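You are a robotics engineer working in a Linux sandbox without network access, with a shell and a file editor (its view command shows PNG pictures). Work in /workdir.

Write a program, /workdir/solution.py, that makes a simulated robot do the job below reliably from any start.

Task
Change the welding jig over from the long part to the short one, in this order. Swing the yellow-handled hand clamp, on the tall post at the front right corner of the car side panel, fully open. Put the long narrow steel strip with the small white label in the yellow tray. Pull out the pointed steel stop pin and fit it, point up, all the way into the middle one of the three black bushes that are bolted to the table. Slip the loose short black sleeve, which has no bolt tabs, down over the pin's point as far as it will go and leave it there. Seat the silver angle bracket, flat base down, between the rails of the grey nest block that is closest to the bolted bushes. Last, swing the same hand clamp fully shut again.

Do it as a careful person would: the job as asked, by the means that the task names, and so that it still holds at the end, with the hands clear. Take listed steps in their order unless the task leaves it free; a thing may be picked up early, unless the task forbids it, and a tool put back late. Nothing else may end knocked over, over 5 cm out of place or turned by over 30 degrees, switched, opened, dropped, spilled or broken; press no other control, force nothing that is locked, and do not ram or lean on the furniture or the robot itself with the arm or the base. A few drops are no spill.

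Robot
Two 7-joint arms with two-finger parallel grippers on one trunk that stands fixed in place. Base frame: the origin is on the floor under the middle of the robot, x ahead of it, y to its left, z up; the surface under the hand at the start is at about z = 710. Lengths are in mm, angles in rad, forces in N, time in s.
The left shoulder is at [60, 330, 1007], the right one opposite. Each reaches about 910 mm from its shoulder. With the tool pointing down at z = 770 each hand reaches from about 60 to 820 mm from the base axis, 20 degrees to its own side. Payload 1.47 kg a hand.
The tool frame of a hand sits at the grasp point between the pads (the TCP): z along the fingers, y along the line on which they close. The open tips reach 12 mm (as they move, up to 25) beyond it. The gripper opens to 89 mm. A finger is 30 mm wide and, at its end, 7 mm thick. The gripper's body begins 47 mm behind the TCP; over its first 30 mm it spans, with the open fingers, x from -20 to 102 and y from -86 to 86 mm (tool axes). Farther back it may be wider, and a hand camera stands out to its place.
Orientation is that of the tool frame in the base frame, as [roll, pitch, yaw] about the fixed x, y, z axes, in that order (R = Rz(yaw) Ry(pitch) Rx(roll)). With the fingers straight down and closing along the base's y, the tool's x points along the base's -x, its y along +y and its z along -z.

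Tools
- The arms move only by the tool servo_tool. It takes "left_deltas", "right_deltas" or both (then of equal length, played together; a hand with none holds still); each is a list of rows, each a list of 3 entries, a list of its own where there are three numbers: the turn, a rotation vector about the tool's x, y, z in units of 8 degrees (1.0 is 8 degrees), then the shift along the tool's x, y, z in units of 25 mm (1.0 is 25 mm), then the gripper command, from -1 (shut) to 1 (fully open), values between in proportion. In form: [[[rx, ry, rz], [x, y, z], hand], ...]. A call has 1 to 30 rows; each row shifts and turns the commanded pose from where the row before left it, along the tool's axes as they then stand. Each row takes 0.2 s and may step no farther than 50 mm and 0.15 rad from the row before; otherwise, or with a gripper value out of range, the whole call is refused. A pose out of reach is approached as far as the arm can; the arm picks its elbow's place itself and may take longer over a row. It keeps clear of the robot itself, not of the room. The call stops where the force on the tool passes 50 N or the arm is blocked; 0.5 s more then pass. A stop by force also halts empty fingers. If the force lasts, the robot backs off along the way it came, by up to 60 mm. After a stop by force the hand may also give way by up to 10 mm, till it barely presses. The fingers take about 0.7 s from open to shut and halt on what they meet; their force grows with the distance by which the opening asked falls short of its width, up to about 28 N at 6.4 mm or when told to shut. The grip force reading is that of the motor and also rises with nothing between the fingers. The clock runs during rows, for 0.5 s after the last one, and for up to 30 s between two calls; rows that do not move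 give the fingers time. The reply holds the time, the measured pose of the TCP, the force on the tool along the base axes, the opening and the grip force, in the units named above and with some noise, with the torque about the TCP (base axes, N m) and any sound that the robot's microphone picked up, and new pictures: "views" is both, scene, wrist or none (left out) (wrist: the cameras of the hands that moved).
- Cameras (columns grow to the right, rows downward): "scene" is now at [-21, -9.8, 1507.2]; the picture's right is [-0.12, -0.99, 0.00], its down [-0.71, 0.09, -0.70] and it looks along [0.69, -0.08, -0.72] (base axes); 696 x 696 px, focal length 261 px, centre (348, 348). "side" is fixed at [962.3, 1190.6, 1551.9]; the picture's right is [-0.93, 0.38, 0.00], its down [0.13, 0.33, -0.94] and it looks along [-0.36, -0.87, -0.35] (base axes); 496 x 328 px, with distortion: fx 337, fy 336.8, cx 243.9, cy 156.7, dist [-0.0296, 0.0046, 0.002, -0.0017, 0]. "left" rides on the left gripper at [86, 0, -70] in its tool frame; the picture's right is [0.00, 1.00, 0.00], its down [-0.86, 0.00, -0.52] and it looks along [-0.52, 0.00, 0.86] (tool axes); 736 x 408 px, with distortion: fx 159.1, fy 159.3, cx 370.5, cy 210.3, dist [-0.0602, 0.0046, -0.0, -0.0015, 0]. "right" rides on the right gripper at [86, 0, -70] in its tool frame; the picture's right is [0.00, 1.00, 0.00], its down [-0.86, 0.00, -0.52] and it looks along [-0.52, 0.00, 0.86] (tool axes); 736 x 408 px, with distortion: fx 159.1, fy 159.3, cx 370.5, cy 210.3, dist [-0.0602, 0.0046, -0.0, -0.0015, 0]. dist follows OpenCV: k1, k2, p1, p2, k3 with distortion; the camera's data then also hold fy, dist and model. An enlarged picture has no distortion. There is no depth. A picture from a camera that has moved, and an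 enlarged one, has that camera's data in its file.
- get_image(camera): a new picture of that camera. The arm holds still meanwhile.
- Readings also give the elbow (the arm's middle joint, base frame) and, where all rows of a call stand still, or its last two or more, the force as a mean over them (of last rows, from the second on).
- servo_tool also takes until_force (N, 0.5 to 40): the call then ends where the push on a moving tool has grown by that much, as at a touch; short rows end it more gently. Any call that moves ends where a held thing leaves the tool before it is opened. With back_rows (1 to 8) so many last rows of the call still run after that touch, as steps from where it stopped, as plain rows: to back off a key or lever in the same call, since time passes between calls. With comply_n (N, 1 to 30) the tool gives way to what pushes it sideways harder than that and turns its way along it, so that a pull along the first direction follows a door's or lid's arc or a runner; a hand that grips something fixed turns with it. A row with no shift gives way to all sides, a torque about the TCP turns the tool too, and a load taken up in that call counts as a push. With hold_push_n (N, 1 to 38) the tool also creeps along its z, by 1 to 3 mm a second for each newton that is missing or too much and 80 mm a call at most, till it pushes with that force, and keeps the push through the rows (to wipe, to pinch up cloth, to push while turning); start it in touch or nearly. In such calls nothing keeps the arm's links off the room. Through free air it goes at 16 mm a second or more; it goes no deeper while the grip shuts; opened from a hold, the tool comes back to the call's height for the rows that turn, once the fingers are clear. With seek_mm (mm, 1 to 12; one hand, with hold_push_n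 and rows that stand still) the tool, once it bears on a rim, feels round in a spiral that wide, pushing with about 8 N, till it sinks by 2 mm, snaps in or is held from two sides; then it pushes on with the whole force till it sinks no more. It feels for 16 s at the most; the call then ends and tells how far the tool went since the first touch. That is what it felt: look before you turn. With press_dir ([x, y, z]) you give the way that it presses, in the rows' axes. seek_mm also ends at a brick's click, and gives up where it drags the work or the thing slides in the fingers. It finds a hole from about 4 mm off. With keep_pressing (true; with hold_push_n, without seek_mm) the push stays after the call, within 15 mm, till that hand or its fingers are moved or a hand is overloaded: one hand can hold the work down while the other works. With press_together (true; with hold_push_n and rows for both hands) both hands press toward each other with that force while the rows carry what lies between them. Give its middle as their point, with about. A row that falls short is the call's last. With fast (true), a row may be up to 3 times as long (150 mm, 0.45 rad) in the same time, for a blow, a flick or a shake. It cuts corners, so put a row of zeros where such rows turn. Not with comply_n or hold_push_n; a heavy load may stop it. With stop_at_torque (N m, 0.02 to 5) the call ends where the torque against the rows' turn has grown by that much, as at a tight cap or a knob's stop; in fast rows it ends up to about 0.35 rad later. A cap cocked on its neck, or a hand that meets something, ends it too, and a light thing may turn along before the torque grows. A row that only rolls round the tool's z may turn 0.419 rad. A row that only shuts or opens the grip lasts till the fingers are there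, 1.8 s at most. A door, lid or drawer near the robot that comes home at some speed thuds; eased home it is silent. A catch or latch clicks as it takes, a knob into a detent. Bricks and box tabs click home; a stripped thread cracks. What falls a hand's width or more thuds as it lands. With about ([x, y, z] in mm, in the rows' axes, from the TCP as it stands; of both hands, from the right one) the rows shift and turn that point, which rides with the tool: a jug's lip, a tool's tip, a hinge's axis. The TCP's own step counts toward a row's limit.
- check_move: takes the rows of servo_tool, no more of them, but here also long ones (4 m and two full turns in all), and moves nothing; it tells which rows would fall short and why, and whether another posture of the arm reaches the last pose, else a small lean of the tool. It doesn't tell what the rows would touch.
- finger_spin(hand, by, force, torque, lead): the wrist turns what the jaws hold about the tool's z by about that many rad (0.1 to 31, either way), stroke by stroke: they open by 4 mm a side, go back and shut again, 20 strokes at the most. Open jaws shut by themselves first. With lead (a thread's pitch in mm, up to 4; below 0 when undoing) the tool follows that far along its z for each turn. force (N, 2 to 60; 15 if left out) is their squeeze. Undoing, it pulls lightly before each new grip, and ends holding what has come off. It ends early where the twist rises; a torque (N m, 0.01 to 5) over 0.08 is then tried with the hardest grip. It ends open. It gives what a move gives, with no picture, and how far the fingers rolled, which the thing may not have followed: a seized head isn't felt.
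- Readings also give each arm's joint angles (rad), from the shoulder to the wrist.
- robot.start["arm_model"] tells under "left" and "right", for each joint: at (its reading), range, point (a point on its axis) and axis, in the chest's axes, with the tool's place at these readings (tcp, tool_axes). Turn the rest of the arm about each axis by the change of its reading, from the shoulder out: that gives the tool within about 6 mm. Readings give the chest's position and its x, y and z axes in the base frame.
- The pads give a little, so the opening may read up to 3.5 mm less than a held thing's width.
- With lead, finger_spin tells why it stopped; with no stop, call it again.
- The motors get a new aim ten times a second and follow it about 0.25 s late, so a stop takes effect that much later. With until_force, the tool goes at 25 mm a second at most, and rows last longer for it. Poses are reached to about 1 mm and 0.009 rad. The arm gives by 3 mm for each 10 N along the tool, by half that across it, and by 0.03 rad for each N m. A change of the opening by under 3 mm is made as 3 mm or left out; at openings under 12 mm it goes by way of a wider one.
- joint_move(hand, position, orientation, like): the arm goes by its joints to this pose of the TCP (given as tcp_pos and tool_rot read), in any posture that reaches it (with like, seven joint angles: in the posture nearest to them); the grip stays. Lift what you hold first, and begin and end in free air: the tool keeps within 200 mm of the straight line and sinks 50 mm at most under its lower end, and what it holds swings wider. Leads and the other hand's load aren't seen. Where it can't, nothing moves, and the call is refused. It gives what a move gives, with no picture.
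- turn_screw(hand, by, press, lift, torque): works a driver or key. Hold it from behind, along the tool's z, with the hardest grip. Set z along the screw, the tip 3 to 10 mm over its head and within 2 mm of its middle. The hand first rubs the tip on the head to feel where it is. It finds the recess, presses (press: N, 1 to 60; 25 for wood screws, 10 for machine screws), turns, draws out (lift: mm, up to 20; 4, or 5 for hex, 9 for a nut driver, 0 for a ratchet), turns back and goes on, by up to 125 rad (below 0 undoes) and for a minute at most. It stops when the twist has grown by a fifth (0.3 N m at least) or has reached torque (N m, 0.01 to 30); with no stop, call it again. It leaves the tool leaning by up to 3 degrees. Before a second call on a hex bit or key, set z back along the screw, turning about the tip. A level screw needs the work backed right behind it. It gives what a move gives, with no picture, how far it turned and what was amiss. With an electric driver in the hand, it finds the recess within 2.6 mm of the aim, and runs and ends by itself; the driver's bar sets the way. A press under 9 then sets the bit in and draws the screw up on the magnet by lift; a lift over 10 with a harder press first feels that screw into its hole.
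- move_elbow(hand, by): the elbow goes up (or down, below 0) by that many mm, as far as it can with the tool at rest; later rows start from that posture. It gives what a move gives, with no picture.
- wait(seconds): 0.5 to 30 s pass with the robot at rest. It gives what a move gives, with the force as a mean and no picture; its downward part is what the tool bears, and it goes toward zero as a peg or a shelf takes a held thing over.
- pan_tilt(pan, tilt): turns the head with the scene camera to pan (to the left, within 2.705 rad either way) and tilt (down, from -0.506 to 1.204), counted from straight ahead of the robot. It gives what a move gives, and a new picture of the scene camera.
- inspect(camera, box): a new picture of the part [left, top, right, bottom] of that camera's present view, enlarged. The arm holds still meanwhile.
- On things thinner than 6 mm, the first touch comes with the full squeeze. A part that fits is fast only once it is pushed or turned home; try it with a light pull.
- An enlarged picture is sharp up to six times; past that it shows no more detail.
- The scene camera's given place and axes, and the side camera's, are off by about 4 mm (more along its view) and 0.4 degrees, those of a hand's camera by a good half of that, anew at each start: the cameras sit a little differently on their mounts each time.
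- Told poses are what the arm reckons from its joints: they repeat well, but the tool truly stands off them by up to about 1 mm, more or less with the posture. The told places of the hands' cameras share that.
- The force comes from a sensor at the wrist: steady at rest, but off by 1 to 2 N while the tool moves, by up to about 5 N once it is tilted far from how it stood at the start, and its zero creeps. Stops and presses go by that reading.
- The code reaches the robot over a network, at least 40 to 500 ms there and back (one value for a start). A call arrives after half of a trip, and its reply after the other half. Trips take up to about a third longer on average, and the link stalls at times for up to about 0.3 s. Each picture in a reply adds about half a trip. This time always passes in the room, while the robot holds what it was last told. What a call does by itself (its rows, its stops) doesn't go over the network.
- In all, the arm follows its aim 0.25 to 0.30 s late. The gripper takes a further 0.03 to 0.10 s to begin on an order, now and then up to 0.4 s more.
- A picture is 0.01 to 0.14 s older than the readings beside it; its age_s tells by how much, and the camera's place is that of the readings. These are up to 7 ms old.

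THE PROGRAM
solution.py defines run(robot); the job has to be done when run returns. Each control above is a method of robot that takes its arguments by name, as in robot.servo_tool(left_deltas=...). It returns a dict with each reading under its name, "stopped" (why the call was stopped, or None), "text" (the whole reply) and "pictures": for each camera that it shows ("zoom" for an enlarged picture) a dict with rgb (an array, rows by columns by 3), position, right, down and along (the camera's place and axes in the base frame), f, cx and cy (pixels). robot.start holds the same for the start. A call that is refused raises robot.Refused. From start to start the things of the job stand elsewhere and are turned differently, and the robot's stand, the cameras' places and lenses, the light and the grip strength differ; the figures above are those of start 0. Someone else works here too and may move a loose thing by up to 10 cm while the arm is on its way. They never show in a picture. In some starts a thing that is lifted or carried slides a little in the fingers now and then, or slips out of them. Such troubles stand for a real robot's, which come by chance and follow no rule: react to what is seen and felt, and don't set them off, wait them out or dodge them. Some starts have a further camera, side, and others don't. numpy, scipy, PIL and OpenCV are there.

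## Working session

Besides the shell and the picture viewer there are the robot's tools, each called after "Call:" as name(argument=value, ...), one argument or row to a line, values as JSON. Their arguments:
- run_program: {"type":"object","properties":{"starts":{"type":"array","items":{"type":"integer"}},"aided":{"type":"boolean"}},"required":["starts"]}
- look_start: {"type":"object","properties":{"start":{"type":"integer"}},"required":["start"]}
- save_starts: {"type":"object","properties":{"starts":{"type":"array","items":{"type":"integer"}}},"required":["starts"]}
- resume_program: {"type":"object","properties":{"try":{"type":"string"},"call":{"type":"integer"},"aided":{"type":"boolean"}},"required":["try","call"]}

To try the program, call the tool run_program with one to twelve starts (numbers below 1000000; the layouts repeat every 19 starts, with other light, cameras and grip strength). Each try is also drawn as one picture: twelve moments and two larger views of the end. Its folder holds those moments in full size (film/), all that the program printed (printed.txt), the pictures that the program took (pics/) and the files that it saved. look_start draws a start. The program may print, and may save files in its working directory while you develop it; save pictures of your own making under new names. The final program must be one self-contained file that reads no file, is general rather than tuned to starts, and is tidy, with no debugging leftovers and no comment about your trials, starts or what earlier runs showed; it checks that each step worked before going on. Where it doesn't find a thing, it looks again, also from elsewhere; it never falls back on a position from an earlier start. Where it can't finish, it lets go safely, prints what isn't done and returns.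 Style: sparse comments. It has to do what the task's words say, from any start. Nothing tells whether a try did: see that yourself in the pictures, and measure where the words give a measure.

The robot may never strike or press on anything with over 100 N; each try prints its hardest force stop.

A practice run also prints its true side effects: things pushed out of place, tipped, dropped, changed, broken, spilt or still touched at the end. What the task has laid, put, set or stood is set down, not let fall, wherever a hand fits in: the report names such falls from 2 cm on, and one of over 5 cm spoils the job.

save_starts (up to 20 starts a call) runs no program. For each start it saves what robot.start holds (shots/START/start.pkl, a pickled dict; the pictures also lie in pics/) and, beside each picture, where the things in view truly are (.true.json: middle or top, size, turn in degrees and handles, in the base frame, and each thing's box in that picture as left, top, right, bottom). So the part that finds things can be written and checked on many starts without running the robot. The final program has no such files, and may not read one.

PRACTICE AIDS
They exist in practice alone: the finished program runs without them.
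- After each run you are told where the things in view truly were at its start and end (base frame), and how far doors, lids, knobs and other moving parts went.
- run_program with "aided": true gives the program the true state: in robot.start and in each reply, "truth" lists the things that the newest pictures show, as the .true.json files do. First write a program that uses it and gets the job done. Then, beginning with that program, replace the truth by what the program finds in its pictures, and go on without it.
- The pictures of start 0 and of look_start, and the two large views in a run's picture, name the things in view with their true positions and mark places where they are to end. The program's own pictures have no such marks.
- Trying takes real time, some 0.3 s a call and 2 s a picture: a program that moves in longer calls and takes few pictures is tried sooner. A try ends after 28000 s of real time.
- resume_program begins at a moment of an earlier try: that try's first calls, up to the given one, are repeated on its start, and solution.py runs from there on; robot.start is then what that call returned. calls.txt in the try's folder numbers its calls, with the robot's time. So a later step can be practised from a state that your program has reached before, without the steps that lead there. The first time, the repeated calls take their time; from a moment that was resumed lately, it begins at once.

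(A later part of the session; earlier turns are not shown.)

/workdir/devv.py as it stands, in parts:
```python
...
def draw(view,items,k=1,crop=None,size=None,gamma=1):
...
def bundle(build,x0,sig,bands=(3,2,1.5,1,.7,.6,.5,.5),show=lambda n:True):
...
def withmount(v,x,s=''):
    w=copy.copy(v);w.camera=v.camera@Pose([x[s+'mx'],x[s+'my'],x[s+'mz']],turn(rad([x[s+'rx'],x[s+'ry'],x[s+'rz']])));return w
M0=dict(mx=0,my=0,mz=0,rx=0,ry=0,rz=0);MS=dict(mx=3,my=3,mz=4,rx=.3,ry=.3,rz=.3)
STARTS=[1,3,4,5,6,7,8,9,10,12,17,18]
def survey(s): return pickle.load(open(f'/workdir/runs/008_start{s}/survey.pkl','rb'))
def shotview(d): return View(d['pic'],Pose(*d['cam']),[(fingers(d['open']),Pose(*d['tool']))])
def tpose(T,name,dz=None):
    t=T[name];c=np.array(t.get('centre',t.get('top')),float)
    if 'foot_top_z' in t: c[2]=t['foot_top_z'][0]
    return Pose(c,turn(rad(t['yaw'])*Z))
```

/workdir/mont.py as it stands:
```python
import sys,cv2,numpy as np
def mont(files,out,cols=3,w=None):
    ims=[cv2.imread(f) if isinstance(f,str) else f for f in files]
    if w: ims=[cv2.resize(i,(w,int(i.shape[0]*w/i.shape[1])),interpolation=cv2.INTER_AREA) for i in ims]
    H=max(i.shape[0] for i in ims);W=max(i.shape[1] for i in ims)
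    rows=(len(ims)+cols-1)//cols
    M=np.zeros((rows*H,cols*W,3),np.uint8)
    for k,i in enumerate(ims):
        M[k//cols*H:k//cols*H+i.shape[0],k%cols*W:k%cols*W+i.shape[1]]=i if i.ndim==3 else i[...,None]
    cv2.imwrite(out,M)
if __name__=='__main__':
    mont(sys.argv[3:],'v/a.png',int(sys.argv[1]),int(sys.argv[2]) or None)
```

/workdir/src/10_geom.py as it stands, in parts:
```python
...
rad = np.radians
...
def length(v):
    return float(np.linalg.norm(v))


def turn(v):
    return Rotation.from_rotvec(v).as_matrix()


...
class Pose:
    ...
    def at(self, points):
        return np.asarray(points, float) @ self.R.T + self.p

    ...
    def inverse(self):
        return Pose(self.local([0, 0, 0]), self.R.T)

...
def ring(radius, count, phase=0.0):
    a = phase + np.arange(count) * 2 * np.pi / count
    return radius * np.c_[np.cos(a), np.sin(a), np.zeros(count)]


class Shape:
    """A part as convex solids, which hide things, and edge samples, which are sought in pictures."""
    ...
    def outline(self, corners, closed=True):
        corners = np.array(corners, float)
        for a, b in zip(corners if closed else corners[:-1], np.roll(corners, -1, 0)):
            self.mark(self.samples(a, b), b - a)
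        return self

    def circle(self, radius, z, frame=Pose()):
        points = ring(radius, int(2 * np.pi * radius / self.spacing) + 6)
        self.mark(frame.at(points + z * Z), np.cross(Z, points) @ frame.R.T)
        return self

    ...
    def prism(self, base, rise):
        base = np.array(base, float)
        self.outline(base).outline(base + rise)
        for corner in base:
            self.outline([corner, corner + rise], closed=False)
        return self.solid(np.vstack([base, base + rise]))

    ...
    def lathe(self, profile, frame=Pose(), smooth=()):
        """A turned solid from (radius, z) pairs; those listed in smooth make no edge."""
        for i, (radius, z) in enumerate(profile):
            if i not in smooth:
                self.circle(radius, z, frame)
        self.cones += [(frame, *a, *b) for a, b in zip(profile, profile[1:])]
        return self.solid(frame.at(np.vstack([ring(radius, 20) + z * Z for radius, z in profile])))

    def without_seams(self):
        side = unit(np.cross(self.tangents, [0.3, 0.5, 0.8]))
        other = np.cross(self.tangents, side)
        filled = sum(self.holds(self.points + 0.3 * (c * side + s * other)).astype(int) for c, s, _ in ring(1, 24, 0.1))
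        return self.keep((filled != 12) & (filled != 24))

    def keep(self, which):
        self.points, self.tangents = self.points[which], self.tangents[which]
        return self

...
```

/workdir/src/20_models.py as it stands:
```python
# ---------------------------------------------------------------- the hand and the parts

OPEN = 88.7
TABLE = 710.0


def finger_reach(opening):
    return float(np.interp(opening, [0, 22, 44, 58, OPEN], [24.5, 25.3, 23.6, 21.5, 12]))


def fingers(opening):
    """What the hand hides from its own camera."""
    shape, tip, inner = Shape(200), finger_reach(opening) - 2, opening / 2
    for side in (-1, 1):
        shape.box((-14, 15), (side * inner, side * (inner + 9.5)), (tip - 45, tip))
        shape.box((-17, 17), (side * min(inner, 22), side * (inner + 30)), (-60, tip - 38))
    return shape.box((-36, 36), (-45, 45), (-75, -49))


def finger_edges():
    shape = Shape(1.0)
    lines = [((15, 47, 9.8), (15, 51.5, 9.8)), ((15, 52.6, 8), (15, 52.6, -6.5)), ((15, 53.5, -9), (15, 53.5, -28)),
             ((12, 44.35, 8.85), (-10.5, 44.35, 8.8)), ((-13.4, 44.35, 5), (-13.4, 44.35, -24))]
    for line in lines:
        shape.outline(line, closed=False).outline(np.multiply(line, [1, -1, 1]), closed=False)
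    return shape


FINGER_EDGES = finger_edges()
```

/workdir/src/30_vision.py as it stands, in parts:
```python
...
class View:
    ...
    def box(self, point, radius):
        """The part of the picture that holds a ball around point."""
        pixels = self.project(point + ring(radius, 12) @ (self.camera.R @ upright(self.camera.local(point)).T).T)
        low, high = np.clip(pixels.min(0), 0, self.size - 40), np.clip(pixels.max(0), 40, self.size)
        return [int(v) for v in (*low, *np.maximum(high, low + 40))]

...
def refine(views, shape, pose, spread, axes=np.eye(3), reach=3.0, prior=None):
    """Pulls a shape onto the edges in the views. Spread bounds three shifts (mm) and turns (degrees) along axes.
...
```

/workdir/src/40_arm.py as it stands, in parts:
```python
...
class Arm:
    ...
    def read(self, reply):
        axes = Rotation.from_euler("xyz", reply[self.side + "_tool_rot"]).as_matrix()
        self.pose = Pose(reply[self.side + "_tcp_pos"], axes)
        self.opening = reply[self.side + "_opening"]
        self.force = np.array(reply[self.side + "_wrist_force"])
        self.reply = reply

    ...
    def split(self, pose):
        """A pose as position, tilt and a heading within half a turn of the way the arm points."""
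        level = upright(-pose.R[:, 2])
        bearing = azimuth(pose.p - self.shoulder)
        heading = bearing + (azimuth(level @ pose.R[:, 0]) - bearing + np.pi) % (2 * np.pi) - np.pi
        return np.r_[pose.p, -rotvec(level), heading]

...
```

View /workdir/v/a.png

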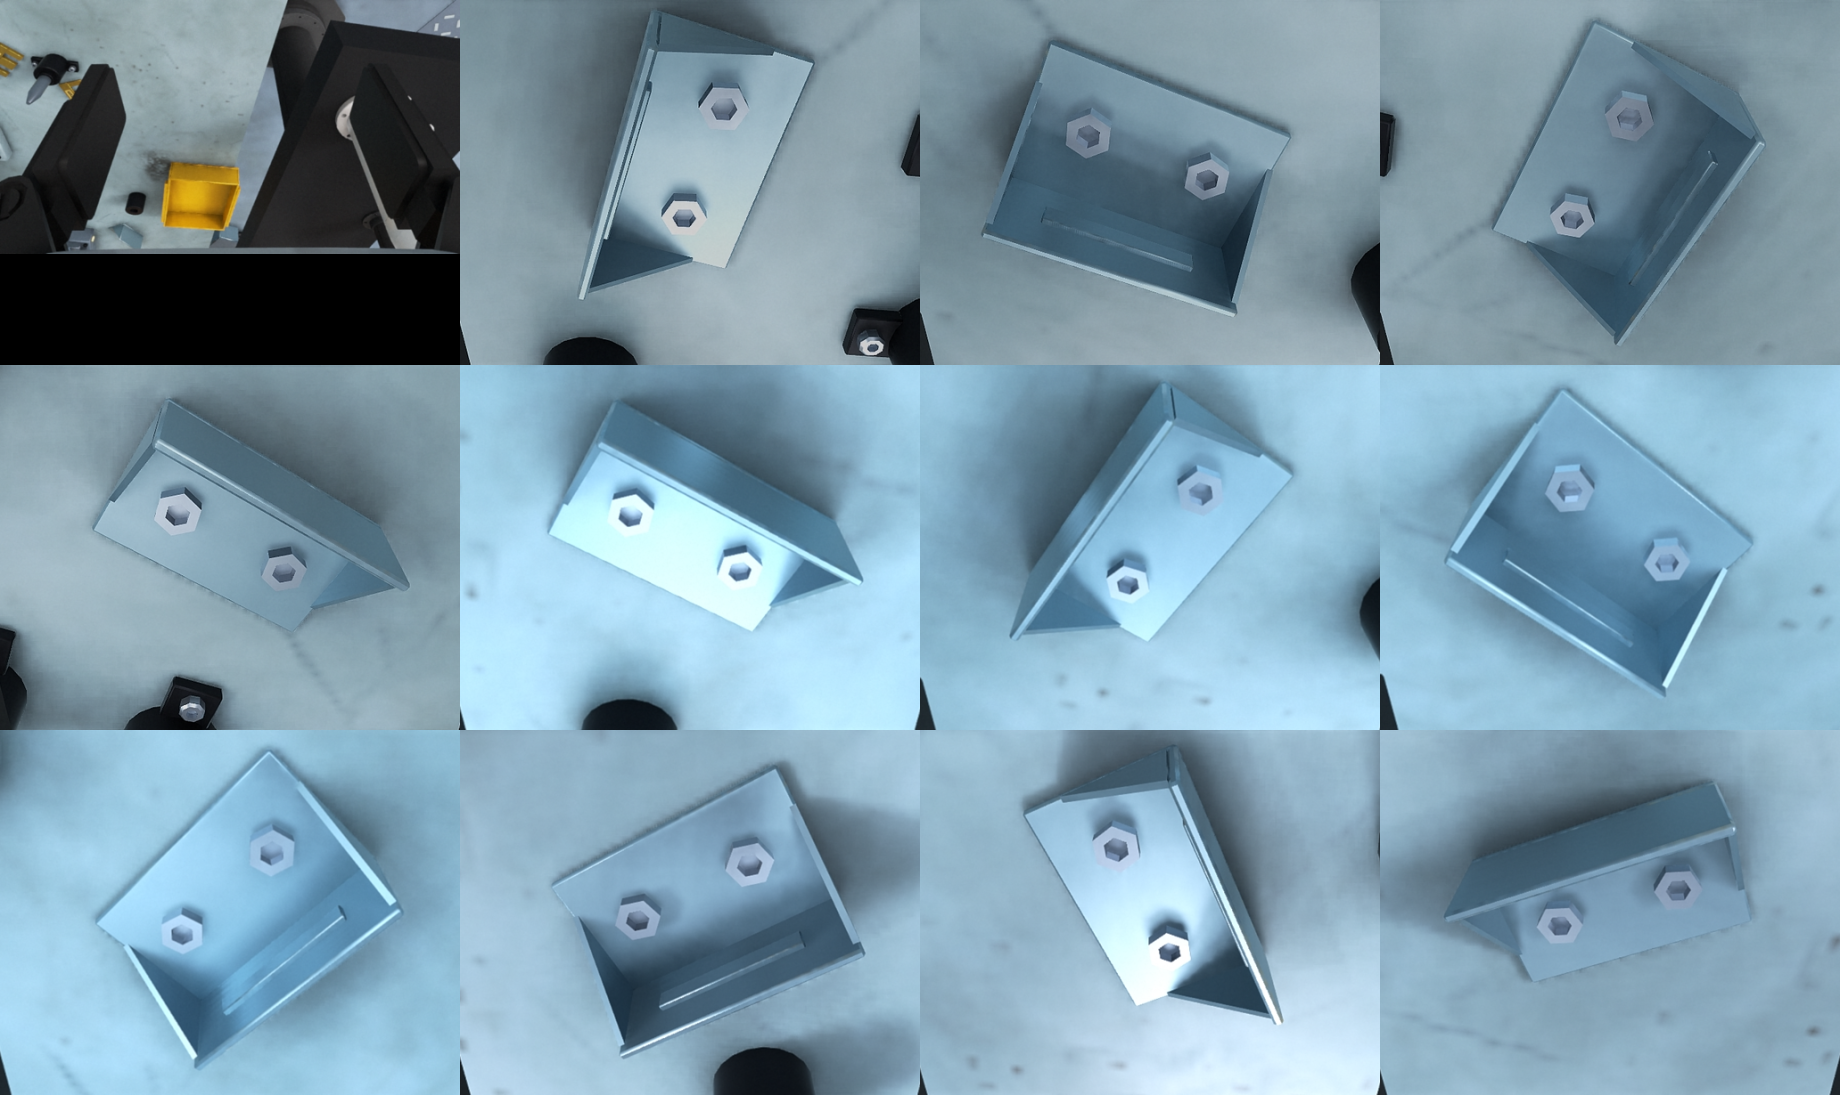

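```bash
cd /workdir; cat > m8.py <<'E'
from devv import *
import functools
SS=(1,3,4,8,10)
D={s:survey(s) for s in SS}
V={s:[shotview(x) for x in D[s]['shots'] if x['name']=='bracket'][1:] for s in SS}
KEYS='a b0 b1 t w h wa g0 g1 gz gy gw nx ny nr ni nz na ra rt r0 r1'.split()
@functools.lru_cache(4)
def bracket(vals):
    x=dict(zip(KEYS,vals));t=x['t'];b=x['b1']
    s=Shape(2.7).box((-x['a'],x['a']),(-x['b0'],b-x['w']),(0,t)).box((-x['wa'],x['wa']),(b-x['w'],b),(0,x['h']))
    for k in(-1,1):
        s.prism([(k*x['g1'],x['gw'],t),(k*x['g1'],x['gw'],x['gz']),(k*x['g1'],x['gy'],t)],k*X*(x['g0']-x['g1']))
        c=np.array([k*x['nx'],x['ny'],t]);s.prism(ring(x['nr'],6,rad(x['na']))+c,Z*(x['nz']-t)).outline(ring(x['ni'],6,rad(x['na']))+c+Z*(x['nz']-t))
    s.box((-x['ra'],x['ra']),(b-x['w']-x['rt'],b-x['w']),(x['r0'],x['r1']))
    if 'keep' not in globals(): 
        global keep
        P=s.points.copy();q=copy.copy(s);q.without_seams();keep=(np.abs(P[:,None]-q.points[None]).sum(2).min(1)<1e-9)
    if len(keep)==len(s.points): s.keep(keep)
    return s
def build(x):
    K=bracket(tuple(x[k] for k in KEYS));out=[]
    for s in SS:
        for i,v in enumerate(V[s]):
            w=withmount(v,{k:x.get(f'_{s}{k}',0) for k in M0});w.camera=w.camera+[x[f'_{s}v{i}{k}'] for k in 'xyz']
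            out.append((w,K,Pose([x[f'{s}x'],x[f'{s}y'],710],turn(rad(x[f'{s}a'])*Z))))
    return out
x=dict(a=40,b0=25,b1=25,t=2,w=2,h=36,wa=40,g0=38,g1=40,gz=33,gy=-12.5,gw=23,nx=20,ny=-3.2,nr=7.6,ni=3.9,nz=8,na=-13,ra=25,rt=1.2,r0=16,r1=22);sig={k:1.5 for k in KEYS};sig['na']=5
for s in SS:
    P=tpose(D[s]['truth'],'gusset bracket');x[f'{s}x'],x[f'{s}y']=P.p[:2];x[f'{s}a']=D[s]['truth']['gusset bracket']['yaw']
    for k in('mx','my','mz'): x[f'_{s}{k}']=0;sig[f'_{s}{k}']=.3
    for i in range(4):
        for k in 'xyz': x[f'_{s}v{i}{k}']=0;sig[f'_{s}v{i}{k}']=.25
show=lambda n:'v' not in n
x=bundle(build,x,{k:(.02 if k in KEYS else sig.get(k,2)) for k in x},(2,1.5,1),lambda n:False)
x=bundle(build,x,sig,(1.2,1,.7,.6,.5,.4,.4),show)
print([(D[s]['truth']['gusset bracket']['centre'],D[s]['truth']['gusset bracket']['yaw']) for s in SS])
o=build(x)
mont([draw(o[i][0],[o[i][1:]],2,15,640) for i in (0,1,3,6,9,10)],'v/a.png',3)
E
time python3 m8.py | fold -w 220
```

```text
support [0.75, 0.68, 0.71, 0.84, 0.93, 0.91, 0.86, 0.88, 0.91, 0.9, 0.88, 0.91, 0.91, 0.91, 0.86, 0.93, 0.9, 0.89, 0.73, 0.85]
a=39.78(0.05) b0=24.30(0.60) b1=24.51(0.60) t=3.56(0.09) w=1.70(0.02) h=37.08(0.08) wa=40.19(0.04) g0=38.12(0.04) g1=40.29(0.04) gz=33.00(0.10) gy=-12.14(0.60) gw=22.16(0.60) nx=20.08(0.02) ny=-3.01(0.60) nr=7.58(0.01) n
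i=3.92(0.02) nz=8.82(0.09) na=-15.59(0.23) ra=24.81(0.07) rt=1.43(0.04) r0=15.52(0.14) r1=23.12(0.10) 1x=427.32(0.60) 1y=170.42(0.17) 1a=79.15(0.03) _1mx=0.18(0.12) _1my=0.75(0.12) _1mz=-0.43(0.18) 3x=362.87(0.23) 3y=228
.68(0.58) 3a=-18.49(0.03) _3mx=-0.04(0.12) _3my=0.43(0.12) _3mz=0.14(0.18) 4x=422.17(0.33) 4y=133.41(0.53) 4a=-149.46(0.03) _4mx=-0.28(0.12) _4my=0.55(0.12) _4mz=0.20(0.18) 8x=404.05(0.33) 8y=229.17(0.53) 8a=149.84(0.03)
 _8mx=0.11(0.12) _8my=-0.10(0.12) _8mz=0.67(0.17) 10x=386.14(0.54) 10y=234.97(0.32) 10a=60.65(0.03) _10mx=0.03(0.12) _10my=0.19(0.12) _10mz=0.94(0.17)
support [0.61, 0.87, 0.59, 0.93, 0.92, 0.89, 0.84, 0.87, 0.91, 0.88, 0.86, 0.85, 0.88, 0.87, 0.85, 0.94, 0.9, 0.79, 0.65, 0.8]
[([427.0, 169.0, 728.0], 79.0), ([363.0, 229.0, 728.0], -18.0), ([422.0, 133.0, 728.0], -150.0), ([404.0, 229.0, 728.0], 150.0), ([386.0, 235.0, 728.0], 61.0)]
real	0m3.694s
user	0m4.972s
sys	0m0.144s
```

View /workdir/v/a.png

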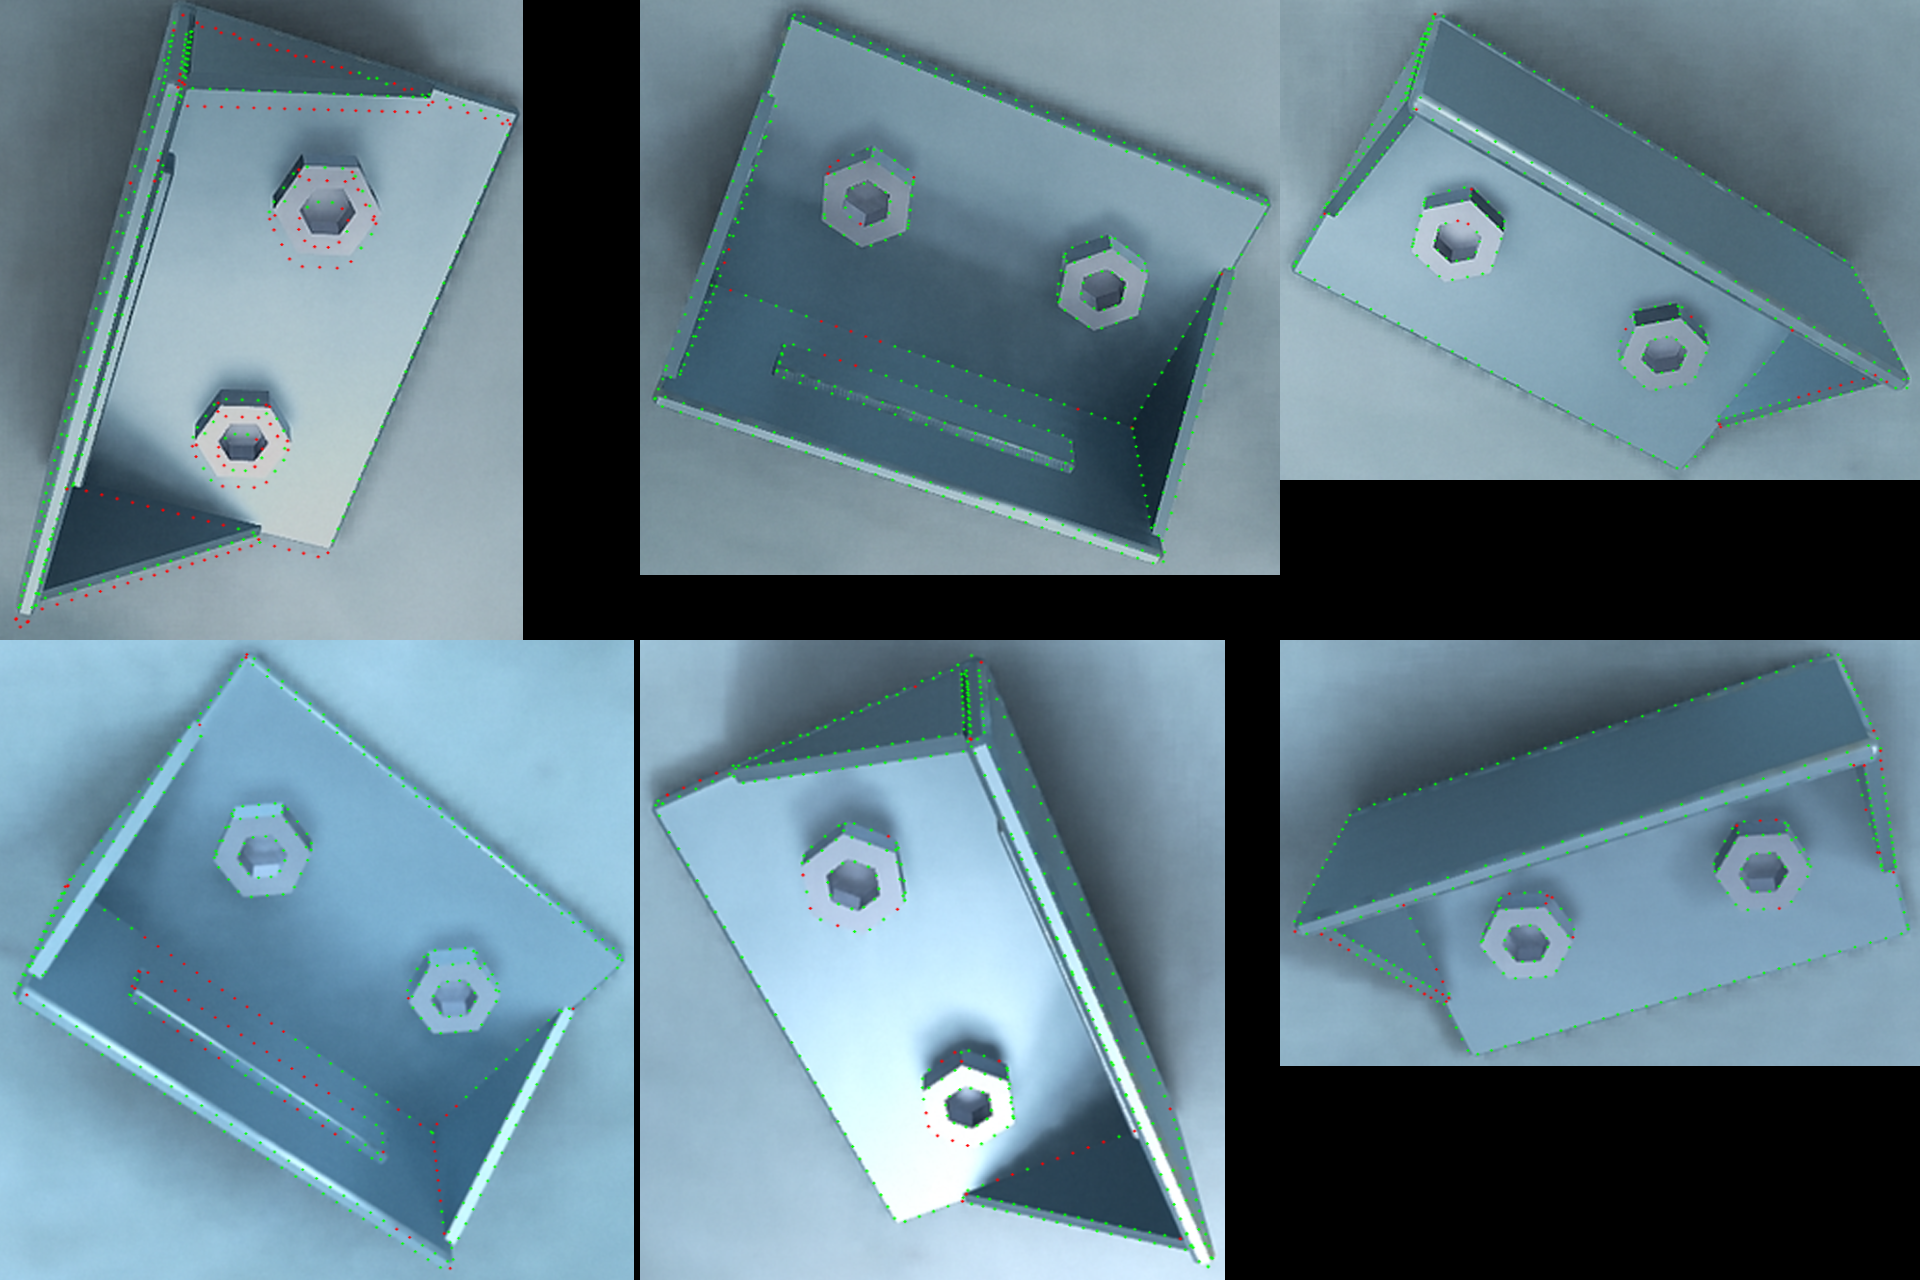

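```bash
cd /workdir; cat >> src/20_models.py <<'E'


def bush_shape(bolted):
    shape = Shape().lathe([(19.9, 0.3), (19.9, 29.4)]).circle(9.5, 30)
    for side in (-1, 1) if bolted else ():
        shape.box((side * 19, side * 35), (-10, 10), (0.5, 6)).lathe([(4.7, 6), (4.7, 10.5)], Pose([side * 28, 0, 0]))
    return shape


def pin_shape():
    shape = Shape().lathe([(8, 0), (8, 30)]).lathe([(13, 30), (13, 36)])
    return shape.lathe([(9, 36), (9, 64), (3, 80)], smooth=(1,))


def nest_shape():
    """The origin is the middle of the pocket's floor."""
    shape = Shape(3).box((-59, 59), (-49.5, 49.5), (-30, 0))
    shape.box((-29.3, 29.3), (26.2, 40), (0, 12)).box((-29.3, 29.3), (-40, -26.2), (0, 9))
    for side in (-1, 1):
        shape.box((side * 41.2, side * 55.2), (-29.3, 29.3), (0, 12))
        for y in (-40.4, 40.4):
            shape.lathe([(5.2, 0), (5.2, 5.6)], Pose([side * 48.9, y, 0]))
    return shape
E
cat > t2.py <<'E'
from devv import *
B=bush_shape(True);P=pin_shape();N=nest_shape()
BP=bush_shape(True).lathe([(13, 30), (13, 36)]).lathe([(9, 36), (9, 64), (3, 80)], smooth=(1,))
res={}
for s in STARTS:
    d=survey(s);T=d['truth'];line=f'{s:2d}'
    for x in d['shots']:
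        v=shotview(x)
        if x['name']=='bush': sh,t=B,Pose(T['middle pin bush']['top'])
        elif x['name']=='pin': sh,t=BP,Pose(tpose(T,'locating pin').p)
        elif x['name']=='nest': sh,t=N,tpose(T,'right bracket nest')
        else: continue
        p,sup=refine([v],sh,t,[5,5,5,.01,.01,2],reach=3)
        e=v.camera.R.T@(p.p-t.p);res.setdefault(x['name'],[]).append(np.r_[e,p.p-t.p])
        line+=f" {x['name']} {e} {sup:.2f}"
    print(line)
for k,v in res.items(): print(k,np.mean(v,0),np.std(v,0))
E
python3 t2.py
```

```text
 1 bush [-3.36 -1.68  3.27] 0.73 nest [-2.13 -0.87  1.12] 0.44 nest [-0.78  0.44 -0.04] 0.40 pin [ 0.82 -0.58 -1.04] 0.72
 3 bush [0.52 0.27 0.2 ] 0.88 nest [ 0.58 -0.72 -0.96] 0.68 nest [-0.02  0.12 -1.04] 0.68 pin [-0.03 -0.01 -0.51] 0.82
 4 bush [-0.39 -0.31 -0.39] 0.84 nest [-0.09 -0.31 -1.48] 0.61 nest [-0.22 -0.75 -2.28] 0.65 pin [-0.43  0.26 -0.89] 0.83
 5 bush [ 0.61 -0.49 -1.56] 0.89 nest [-0.5  -0.71 -2.66] 0.67 nest [ 1.31  0.23 -2.87] 0.70 pin [-0.36  0.35 -0.74] 0.83
 6 bush [ 0.23  0.29 -0.8 ] 0.89 nest [ 0.14  0.35 -1.62] 0.68 nest [ 0.12  0.67 -2.16] 0.72 pin [0.71 0.43 0.82] 0.87
 7 bush [ 0.23  0.34 -0.63] 0.87 nest [-0.27 -0.02 -1.31] 0.61 nest [-0.23  0.11 -2.11] 0.69 pin [ 0.22  0.1  -0.79] 0.83
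 8 bush [-0.66  0.24 -0.96] 0.86 nest [-0.9   0.34 -1.38] 0.65 nest [-0.35 -0.01 -2.2 ] 0.72 pin [ 0.03  0.37 -0.08] 0.87
 9 bush [-0.06 -0.73 -0.54] 0.89 nest [-0.54 -0.47 -1.94] 0.69 nest [ 0.41  0.07 -2.32] 0.70 pin [ 0.47  0.09 -1.02] 0.84
10 bush [ 0.07 -0.22 -0.43] 0.81 nest [ 0.01 -0.75 -1.6 ] 0.59 nest [ 0.18  0.24 -2.38] 0.61 pin [ 0.39 -0.19 -1.34] 0.83
12 bush [0.16 0.96 0.09] 0.83 nest [ 0.62  0.2  -0.72] 0.63 nest [-1.22  0.42 -1.56] 0.68 pin [0.1  0.41 0.15] 0.75
17 bush [-0.87 -0.15 -0.76] 0.89 nest [-0.68 -0.11 -1.38] 0.67 nest [-0.17 -0.16 -1.93] 0.59 pin [-0.09 -0.03 -0.89] 0.84
18 bush [-0.25 -0.12 -1.07] 0.87 nest [-0.74 -0.04 -1.92] 0.67 nest [ 0.24  0.09 -1.87] 0.61 pin [ 0.09 -0.01 -0.51] 0.76
bush [-0.31 -0.13 -0.3   0.23  0.34  0.2 ] [1.01 0.63 1.17 0.5  0.93 1.3 ]
nest [-0.22 -0.07 -1.61  0.43  0.63  1.34] [0.67 0.43 0.85 0.72 0.68 0.79]
pin [ 0.16  0.1  -0.57  0.06 -0.21  0.56] [0.37 0.28 0.58 0.42 0.38 0.48]
```

```bash
cd /workdir; cat > m9.py <<'E'
from devv import *
import functools
SS=(3,4,5,7,8,9,17,18)
D={s:survey(s) for s in SS}
V={s:[(x['name'],x['side'][0],shotview(x)) for i,x in enumerate(D[s]['shots']) if x['name'] in('bracket','bush','nest','pin','sleeve') and i not in(0,5)] for s in SS}
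KEYS='a b0 b1 t w h wa g0 g1 gz gy gw nx ny nr ni nz na ra rt r0 r1'.split()
NK='Na Nb Nz fa f0 f1 fh n0 n1 nh e0 e1 eb eh br bh bx by'.split()
SK='Sa Sb St Sw Sh l0 l1 lb'.split()
keeps={}
def seam(s,n):
    if n not in keeps:
        P=s.points.copy();q=copy.copy(s);q.without_seams();keeps[n]=(np.abs(P[:,None]-q.points[None]).sum(2).min(1)<1e-9)
    return s.keep(keeps[n])
class Fixed(Shape):
    counts={}
    def __init__(s,sp,n): super().__init__(sp);s.n=n;s.i=0
    def samples(s,a,b):
        s.i+=1;c=Fixed.counts.setdefault((s.n,s.i),int(length(b-a)/s.spacing)+1) if not getattr(s,'done',0) else 3
        return a+(np.arange(c)[:,None]+.5)/c*(b-a)
@functools.lru_cache(4)
def bracket(vals):
    x=dict(zip(KEYS,vals));t=x['t'];b=x['b1']
    s=Fixed(2.7,'k').box((-x['a'],x['a']),(-x['b0'],b-x['w']),(0,t)).box((-x['wa'],x['wa']),(b-x['w'],b),(0,x['h']))
    for k in(-1,1):
        s.prism([(k*x['g1'],x['gw'],t),(k*x['g1'],x['gw'],x['gz']),(k*x['g1'],x['gy'],t)],k*X*(x['g0']-x['g1']))
        c=np.array([k*x['nx'],x['ny'],t]);s.prism(ring(x['nr'],6,rad(x['na']))+c,Z*(x['nz']-t)).outline(ring(x['ni'],6,rad(x['na']))+c+Z*(x['nz']-t))
    s.box((-x['ra'],x['ra']),(b-x['w']-x['rt'],b-x['w']),(x['r0'],x['r1']))
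    return seam(s,'k')
@functools.lru_cache(4)
def nest(vals):
    x=dict(zip(NK,vals))
    s=Fixed(4,'n').box((-x['Na'],x['Na']),(-x['Nb'],x['Nb']),(x['Nz'],0)).box((-x['fa'],x['fa']),(x['f0'],x['f1']),(0,x['fh'])).box((-x['fa'],x['fa']),(-x['n1'],-x['n0']),(0,x['nh']))
    for k in(-1,1):
        s.box((k*x['e0'],k*x['e1']),(-x['eb'],x['eb']),(0,x['eh']))
        for j in(-1,1): s.lathe([(x['br'],0),(x['br'],x['bh'])],Pose([k*x['bx'],j*x['by'],0]))
    s.done=1;return s
@functools.lru_cache(4)
def strip(vals):
    x=dict(zip(SK,vals));a,b,t=x['Sa'],x['Sb'],x['St']
    s=Fixed(3,'s').box((-a,a-x['Sw']),(-b,b),(0,t)).box((a-x['Sw'],a),(-b,b),(0,x['Sh']))
    s.outline([(x['l0'],-x['lb'],t),(x['l1'],-x['lb'],t),(x['l1'],x['lb'],t),(x['l0'],x['lb'],t)])
    return seam(s,'s')
B=bush_shape(True);BP=bush_shape(True).lathe([(13, 30), (13, 36)]).lathe([(9, 36), (9, 64), (3, 80)], smooth=(1,));SL=bush_shape(False)
def build(x):
    K=bracket(tuple(x[k] for k in KEYS));N=nest(tuple(x[k] for k in NK));S=strip(tuple(x[k] for k in SK));out=[]
    for s in SS:
        T=D[s]['truth']
        for i,(n,h,v) in enumerate(V[s]):
            w=copy.copy(v);w.camera=v.camera+v.camera.R@[x[f'_{s}{h}{k}']+x['m'+k] for k in 'xyz']+[x[f'_{s}v{i}{k}'] for k in 'xyz']
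            if n=='bracket': out.append((w,K,Pose([x[f'{s}x'],x[f'{s}y'],710],turn(rad(x[f'{s}a'])*Z))))
            if n=='bush': out.append((w,B,Pose(T['middle pin bush']['top'])))
            if n=='pin': out.append((w,BP,Pose(tpose(T,'locating pin').p)))
            if n=='nest':
                P=tpose(T,'right bracket nest');Q=P@Pose([x['Sx'],x['Sy'],x['Sz']],turn(rad([x['Srx'],x['Sry'],x['Srz']])))
                out.append((w,S,Q));w=copy.copy(w);w.blinds=w.blinds+[(S,Q)];out.append((w,N,P))
    return out
x=dict(a=39.8,b0=24.6,b1=24.8,t=2.8,w=2.2,h=36,wa=40,g0=38,g1=40.2,gz=32,gy=-12.1,gw=22.2,nx=20,ny=-3,nr=7.58,ni=3.9,nz=8,na=-15.5,ra=25,rt=1.2,r0=15,r1=22)
x.update(Na=59.3,Nb=49.7,Nz=-30,fa=29.5,f0=26.2,f1=40,fh=12,n0=26.2,n1=40,nh=9,e0=41.2,e1=55.2,eb=29.5,eh=12,br=5.2,bh=5.6,bx=49,by=40.4)
x.update(Sa=50,Sb=16,St=2.9,Sw=2.6,Sh=24,l0=-40.8,l1=-18.8,lb=7,Sx=19,Sy=5,Sz=9.2,Srx=0,Sry=-9.5,Srz=0,mx=0,my=0,mz=.7)
sig={k:1. for k in x};sig['na']=5;sig['Nz']=.01;sig['ny']=.01
for s in SS:
    P=tpose(D[s]['truth'],'gusset bracket');x[f'{s}x'],x[f'{s}y']=P.p[:2];x[f'{s}a']=D[s]['truth']['gusset bracket']['yaw']
    for h in 'lr':
        for k in 'xyz': x[f'_{s}{h}{k}']=0;sig[f'_{s}{h}{k}']=.3
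    for i in range(len(V[s])):
        for k in 'xyz': x[f'_{s}v{i}{k}']=0;sig[f'_{s}v{i}{k}']=.3
x=bundle(build,x,{k:(.02 if k in KEYS+NK+SK else sig.get(k,2)) for k in x},(2,1.2,.8),lambda n:False)
x=bundle(build,x,sig,(1,.7,.6,.5,.4,.4),lambda n:n[0]!='_')
print([(D[s]['truth']['gusset bracket']['centre'][:2],D[s]['truth']['gusset bracket']['yaw']) for s in SS])
print('view sd',np.std([v for k,v in x.items() if k[0]=='_' and 'v' in k]),'mount sd',np.std([v for k,v in x.items() if k[0]=='_' and 'v' not in k]))
o=build(x);json.dump(x,open('m9.json','w'))
n=[i for i,e in enumerate(o) if getattr(e[1],'n','')=='n']
def both(i): 
    w=copy.copy(o[i][0]);a=draw(w,[o[i][1:]],2);w=copy.copy(o[i-1][0]);b=draw(w,[o[i-1][1:]],2);c=draw(w,[],2);a=np.where((b!=c).any(2,keepdims=True),b,a);return a[:,330:-330]
mont([both(i) for i in (n[0],n[3],n[5])],'v/a.png',3,600)
E
time python3 m9.py | fold -w 220 | grep -v '^support\|^[ ,0-9.]*\]*$'
```

```text
a=39.41(0.04) b0=24.29(0.03) b1=24.44(0.03) t=3.82(0.07) w=1.84(0.02) h=36.92(0.07) wa=40.01(0.03) g0=38.00(0.03) g1=40.12(0.03) gz=33.05(0.07) gy=-12.09(0.05) gw=22.01(0.03) nx=20.02(0.02) ny=-3.01(0.01) nr=7.56(0.01) n
i=3.90(1.00) nz=8.99(0.07) na=-15.50(0.18) ra=24.76(0.05) rt=1.50(0.03) r0=16.07(0.11) r1=22.57(0.08) Na=59.20(0.05) Nb=49.54(0.04) Nz=-30.00(0.01) fa=29.22(0.04) f0=26.18(0.04) f1=40.16(0.04) fh=13.47(0.08) n0=26.67(0.0
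4) n1=40.22(0.06) nh=9.25(0.08) e0=41.29(0.04) e1=55.24(0.05) eb=29.33(0.04) eh=13.52(0.07) br=5.15(0.02) bh=5.66(0.07) bx=49.04(0.04) by=40.48(0.04) Sa=49.89(0.05) Sb=15.90(0.02) St=2.64(0.12) Sw=2.39(0.04) Sh=23.69(0.1
4) l0=-40.80(1.00) l1=-18.80(1.00) lb=7.00(1.00) Sx=18.76(0.04) Sy=5.00(0.02) Sz=10.14(0.12) Srx=-0.06(0.13) Sry=-9.38(0.07) Srz=-0.06(0.03) mx=0.03(0.09) my=0.13(0.09) mz=0.97(0.12) 3x=362.90(0.15) 3y=228.73(0.15) 3a=-1
8.45(0.03) 4x=422.17(0.15) 4y=133.37(0.15) 4a=-149.49(0.03) 5x=342.86(0.15) 5y=222.64(0.15) 5a=-71.72(0.03) 7x=394.22(0.15) 7y=211.10(0.15) 7a=-141.69(0.03) 8x=404.04(0.15) 8y=229.08(0.15) 8a=149.83(0.03) 9x=351.58(0.15)
 9y=326.94(0.15) 9a=-179.96(0.03) 17x=391.11(0.15) 17y=179.33(0.15) 17a=-151.11(0.03) 18x=380.20(0.15) 18y=429.31(0.15) 18a=67.14(0.03)
[([363.0, 229.0], -18.0), ([422.0, 133.0], -150.0), ([342.0, 223.0], -72.0), ([394.0, 211.0], -142.0), ([404.0, 229.0], 150.0), ([351.0, 327.0], -180.0), ([391.0, 179.0], -151.0), ([380.0, 429.0], 67.0)]
view sd 0.245138336767661 mount sd 0.1943565170919213
real	0m49.221s
user	0m50.431s
sys	0m1.996s
```

View /workdir/v/a.png

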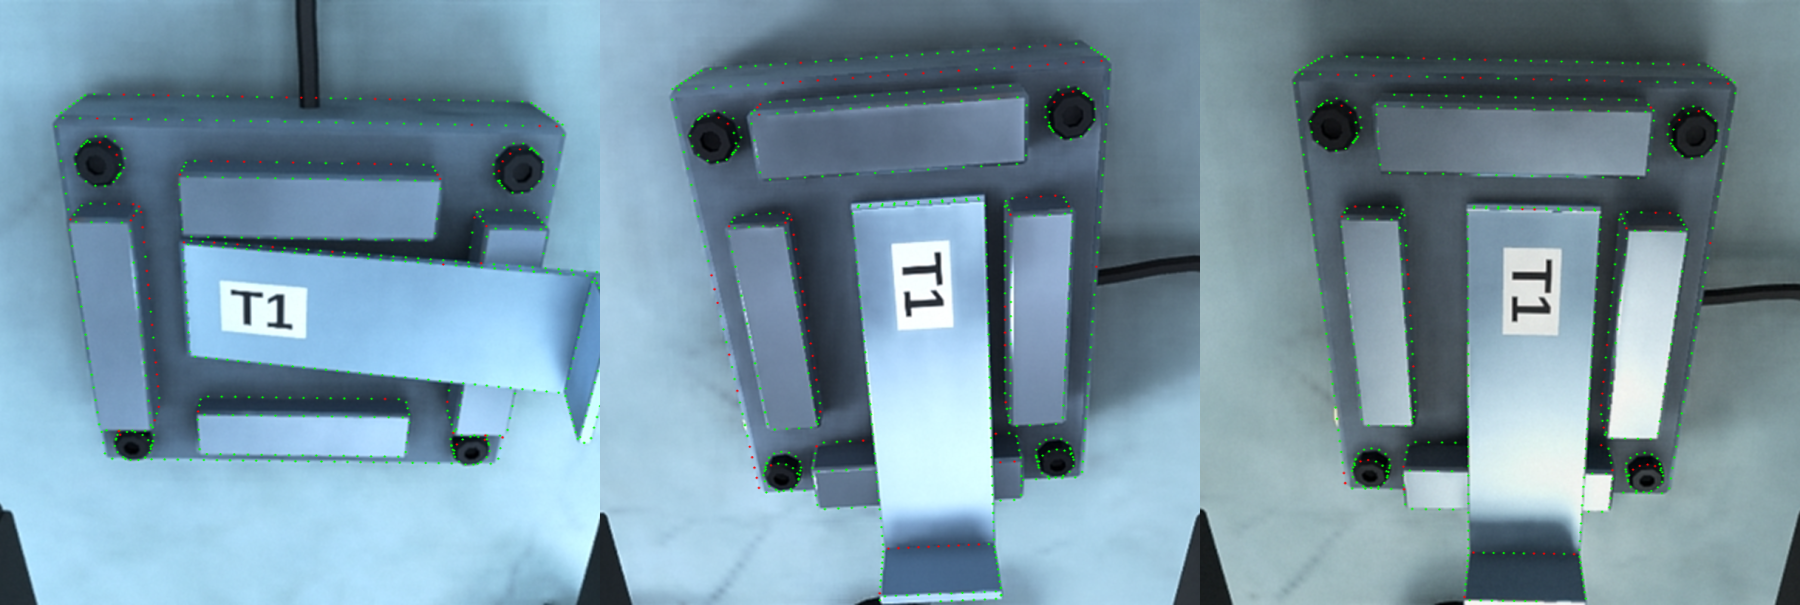

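```bash
cd /workdir; python3 - <<'E'
s=open('m9.py').read()
s=s.replace("+[x[f'_{s}v{i}{k}'] for k in 'xyz']","+[x[f'_{s}v{i}{k}']+x['W'+h+k] for k in 'xyz'];w.camera=w.camera@Pose([0,0,0],turn(rad(x['rx'])*X))")
s=s.replace("sig={k:1. for k in x};","x.update(Wlx=0,Wly=0,Wlz=-.5,Wrx=0,Wry=0,Wrz=0,rx=0,BR=19.9,t=3,b0=24.3,b1=24.5,w=1.9,a=39.5,nh=8,bh=4.5,Sz=8.3,Sx=18.8,Sry=-9.4)\nsig={k:1. for k in x};sig.update(h=.03,fh=.03,eh=.03,rx=.3);")
s=s.replace("    for s in SS:\n        T=D[s]['truth']","    B,BP=bushes(x['BR'])\n    for s in SS:\n        T=D[s]['truth']")
s=s.replace("def build(x):","""@functools.lru_cache(4)
def bushes(R):
    o=[]
    for p in(0,1):
        s=Shape().lathe([(R, 0.3), (R, 29.4)]).circle(9.5, 30)
        for side in (-1, 1): s.box((side * 19, side * 35), (-10, 10), (0.5, 6)).lathe([(4.7, 6), (4.7, 10.5)], Pose([side * 28, 0, 0]))
        o.append(s.lathe([(13, 30), (13, 36)]).lathe([(9, 36), (9, 64), (3, 80)], smooth=(1,)) if p else s)
    return o
def build(x):""")
s=s.replace("s=Fixed(4,'n').box((-x['Na'],x['Na']),(-x['Nb'],x['Nb']),(x['Nz'],0))","s=Fixed(4,'n').box((-x['Na'],x['Na']),(-x['Nb'],x['Nb']),(x['Nz'],0))")
open('m9.py','w').write(s)
E
time python3 m9.py | grep -v '^support' | sed 's/([0-9.]*)//g' | fold -w 220
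```

```text
a=39.23 b0=24.17 b1=24.31 t=3.31 w=1.69 h=36.06 wa=39.92 g0=37.91 g1=40.02 gz=32.14 gy=-12.06 gw=21.95 nx=19.96 ny=-3.00 nr=7.54 ni=3.90 nz=8.37 na=-15.48 ra=24.83 rt=1.57 r0=15.31 r1=21.91 Na=59.00 Nb=49.13 Nz=-30.00 fa
=29.21 f0=26.01 f1=40.05 fh=12.02 n0=26.52 n1=40.09 nh=8.52 e0=41.16 e1=55.18 eb=29.39 eh=12.06 br=5.16 bh=4.74 bx=48.91 by=40.37 Sa=49.82 Sb=15.87 St=2.81 Sw=2.40 Sh=23.87 l0=-40.80 l1=-18.80 lb=7.00 Sx=18.76 Sy=4.96 Sz
=8.89 Srx=-0.27 Sry=-9.42 Srz=-0.05 mx=-0.01 my=-0.96 mz=1.58 Wlx=-0.09 Wly=-0.23 Wlz=-0.79 Wrx=0.62 Wry=-0.24 Wrz=0.53 rx=-0.38 BR=19.78 3x=362.84 3y=228.52 3a=-18.46 4x=422.13 4y=133.09 4a=-149.48 5x=342.86 5y=222.44 5
a=-71.71 7x=394.13 7y=210.88 7a=-141.68 8x=403.95 8y=228.88 8a=149.86 9x=351.49 9y=326.67 9a=-179.96 17x=391.00 17y=179.19 17a=-151.14 18x=380.09 18y=429.07 18a=67.14
[([363.0, 229.0], -18.0), ([422.0, 133.0], -150.0), ([342.0, 223.0], -72.0), ([394.0, 211.0], -142.0), ([404.0, 229.0], 150.0), ([351.0, 327.0], -180.0), ([391.0, 179.0], -151.0), ([380.0, 429.0], 67.0)]
view sd 0.2422602846153422 mount sd 0.16693237550396725
real	0m56.453s
user	0m57.616s
sys	0m2.100s
```

```bash
cd /workdir; cat > t1.py <<'E'
from devv import *
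a=np.radians(31.13)
NOM=Pose([86,0,-70],np.array([[0,1,0],[-np.cos(a),0,-np.sin(a)],[-np.sin(a),0,np.cos(a)]]).T)
M=NOM@Pose([0,-.96,1.58],turn(rad(-.38)*X))@NOM.inverse()
lines = [((15, 47, 9.8), (15, 51.5, 9.8)), ((15, 52.6, 8), (15, 52.6, -6.5)), ((15, 53.5, -9), (15, 53.5, -28)),
             ((12, 44.35, 8.85), (-10.5, 44.35, 8.8)), ((-13.4, 44.35, 5), (-13.4, 44.35, -24))]
print([M.at(l).round(2).tolist() for l in lines])
E
python3 t1.py
```

```text
[[[14.48, 47.0, 11.18], [14.48, 51.5, 11.18]], [[14.49, 52.6, 9.38], [14.59, 52.6, -5.12]], [[14.6, 53.5, -7.62], [14.73, 53.5, -26.62]], [[11.48, 44.35, 10.21], [-11.02, 44.35, 10.01]], [[-13.89, 44.35, 6.19], [-13.7, 44.35, -22.81]]]
```

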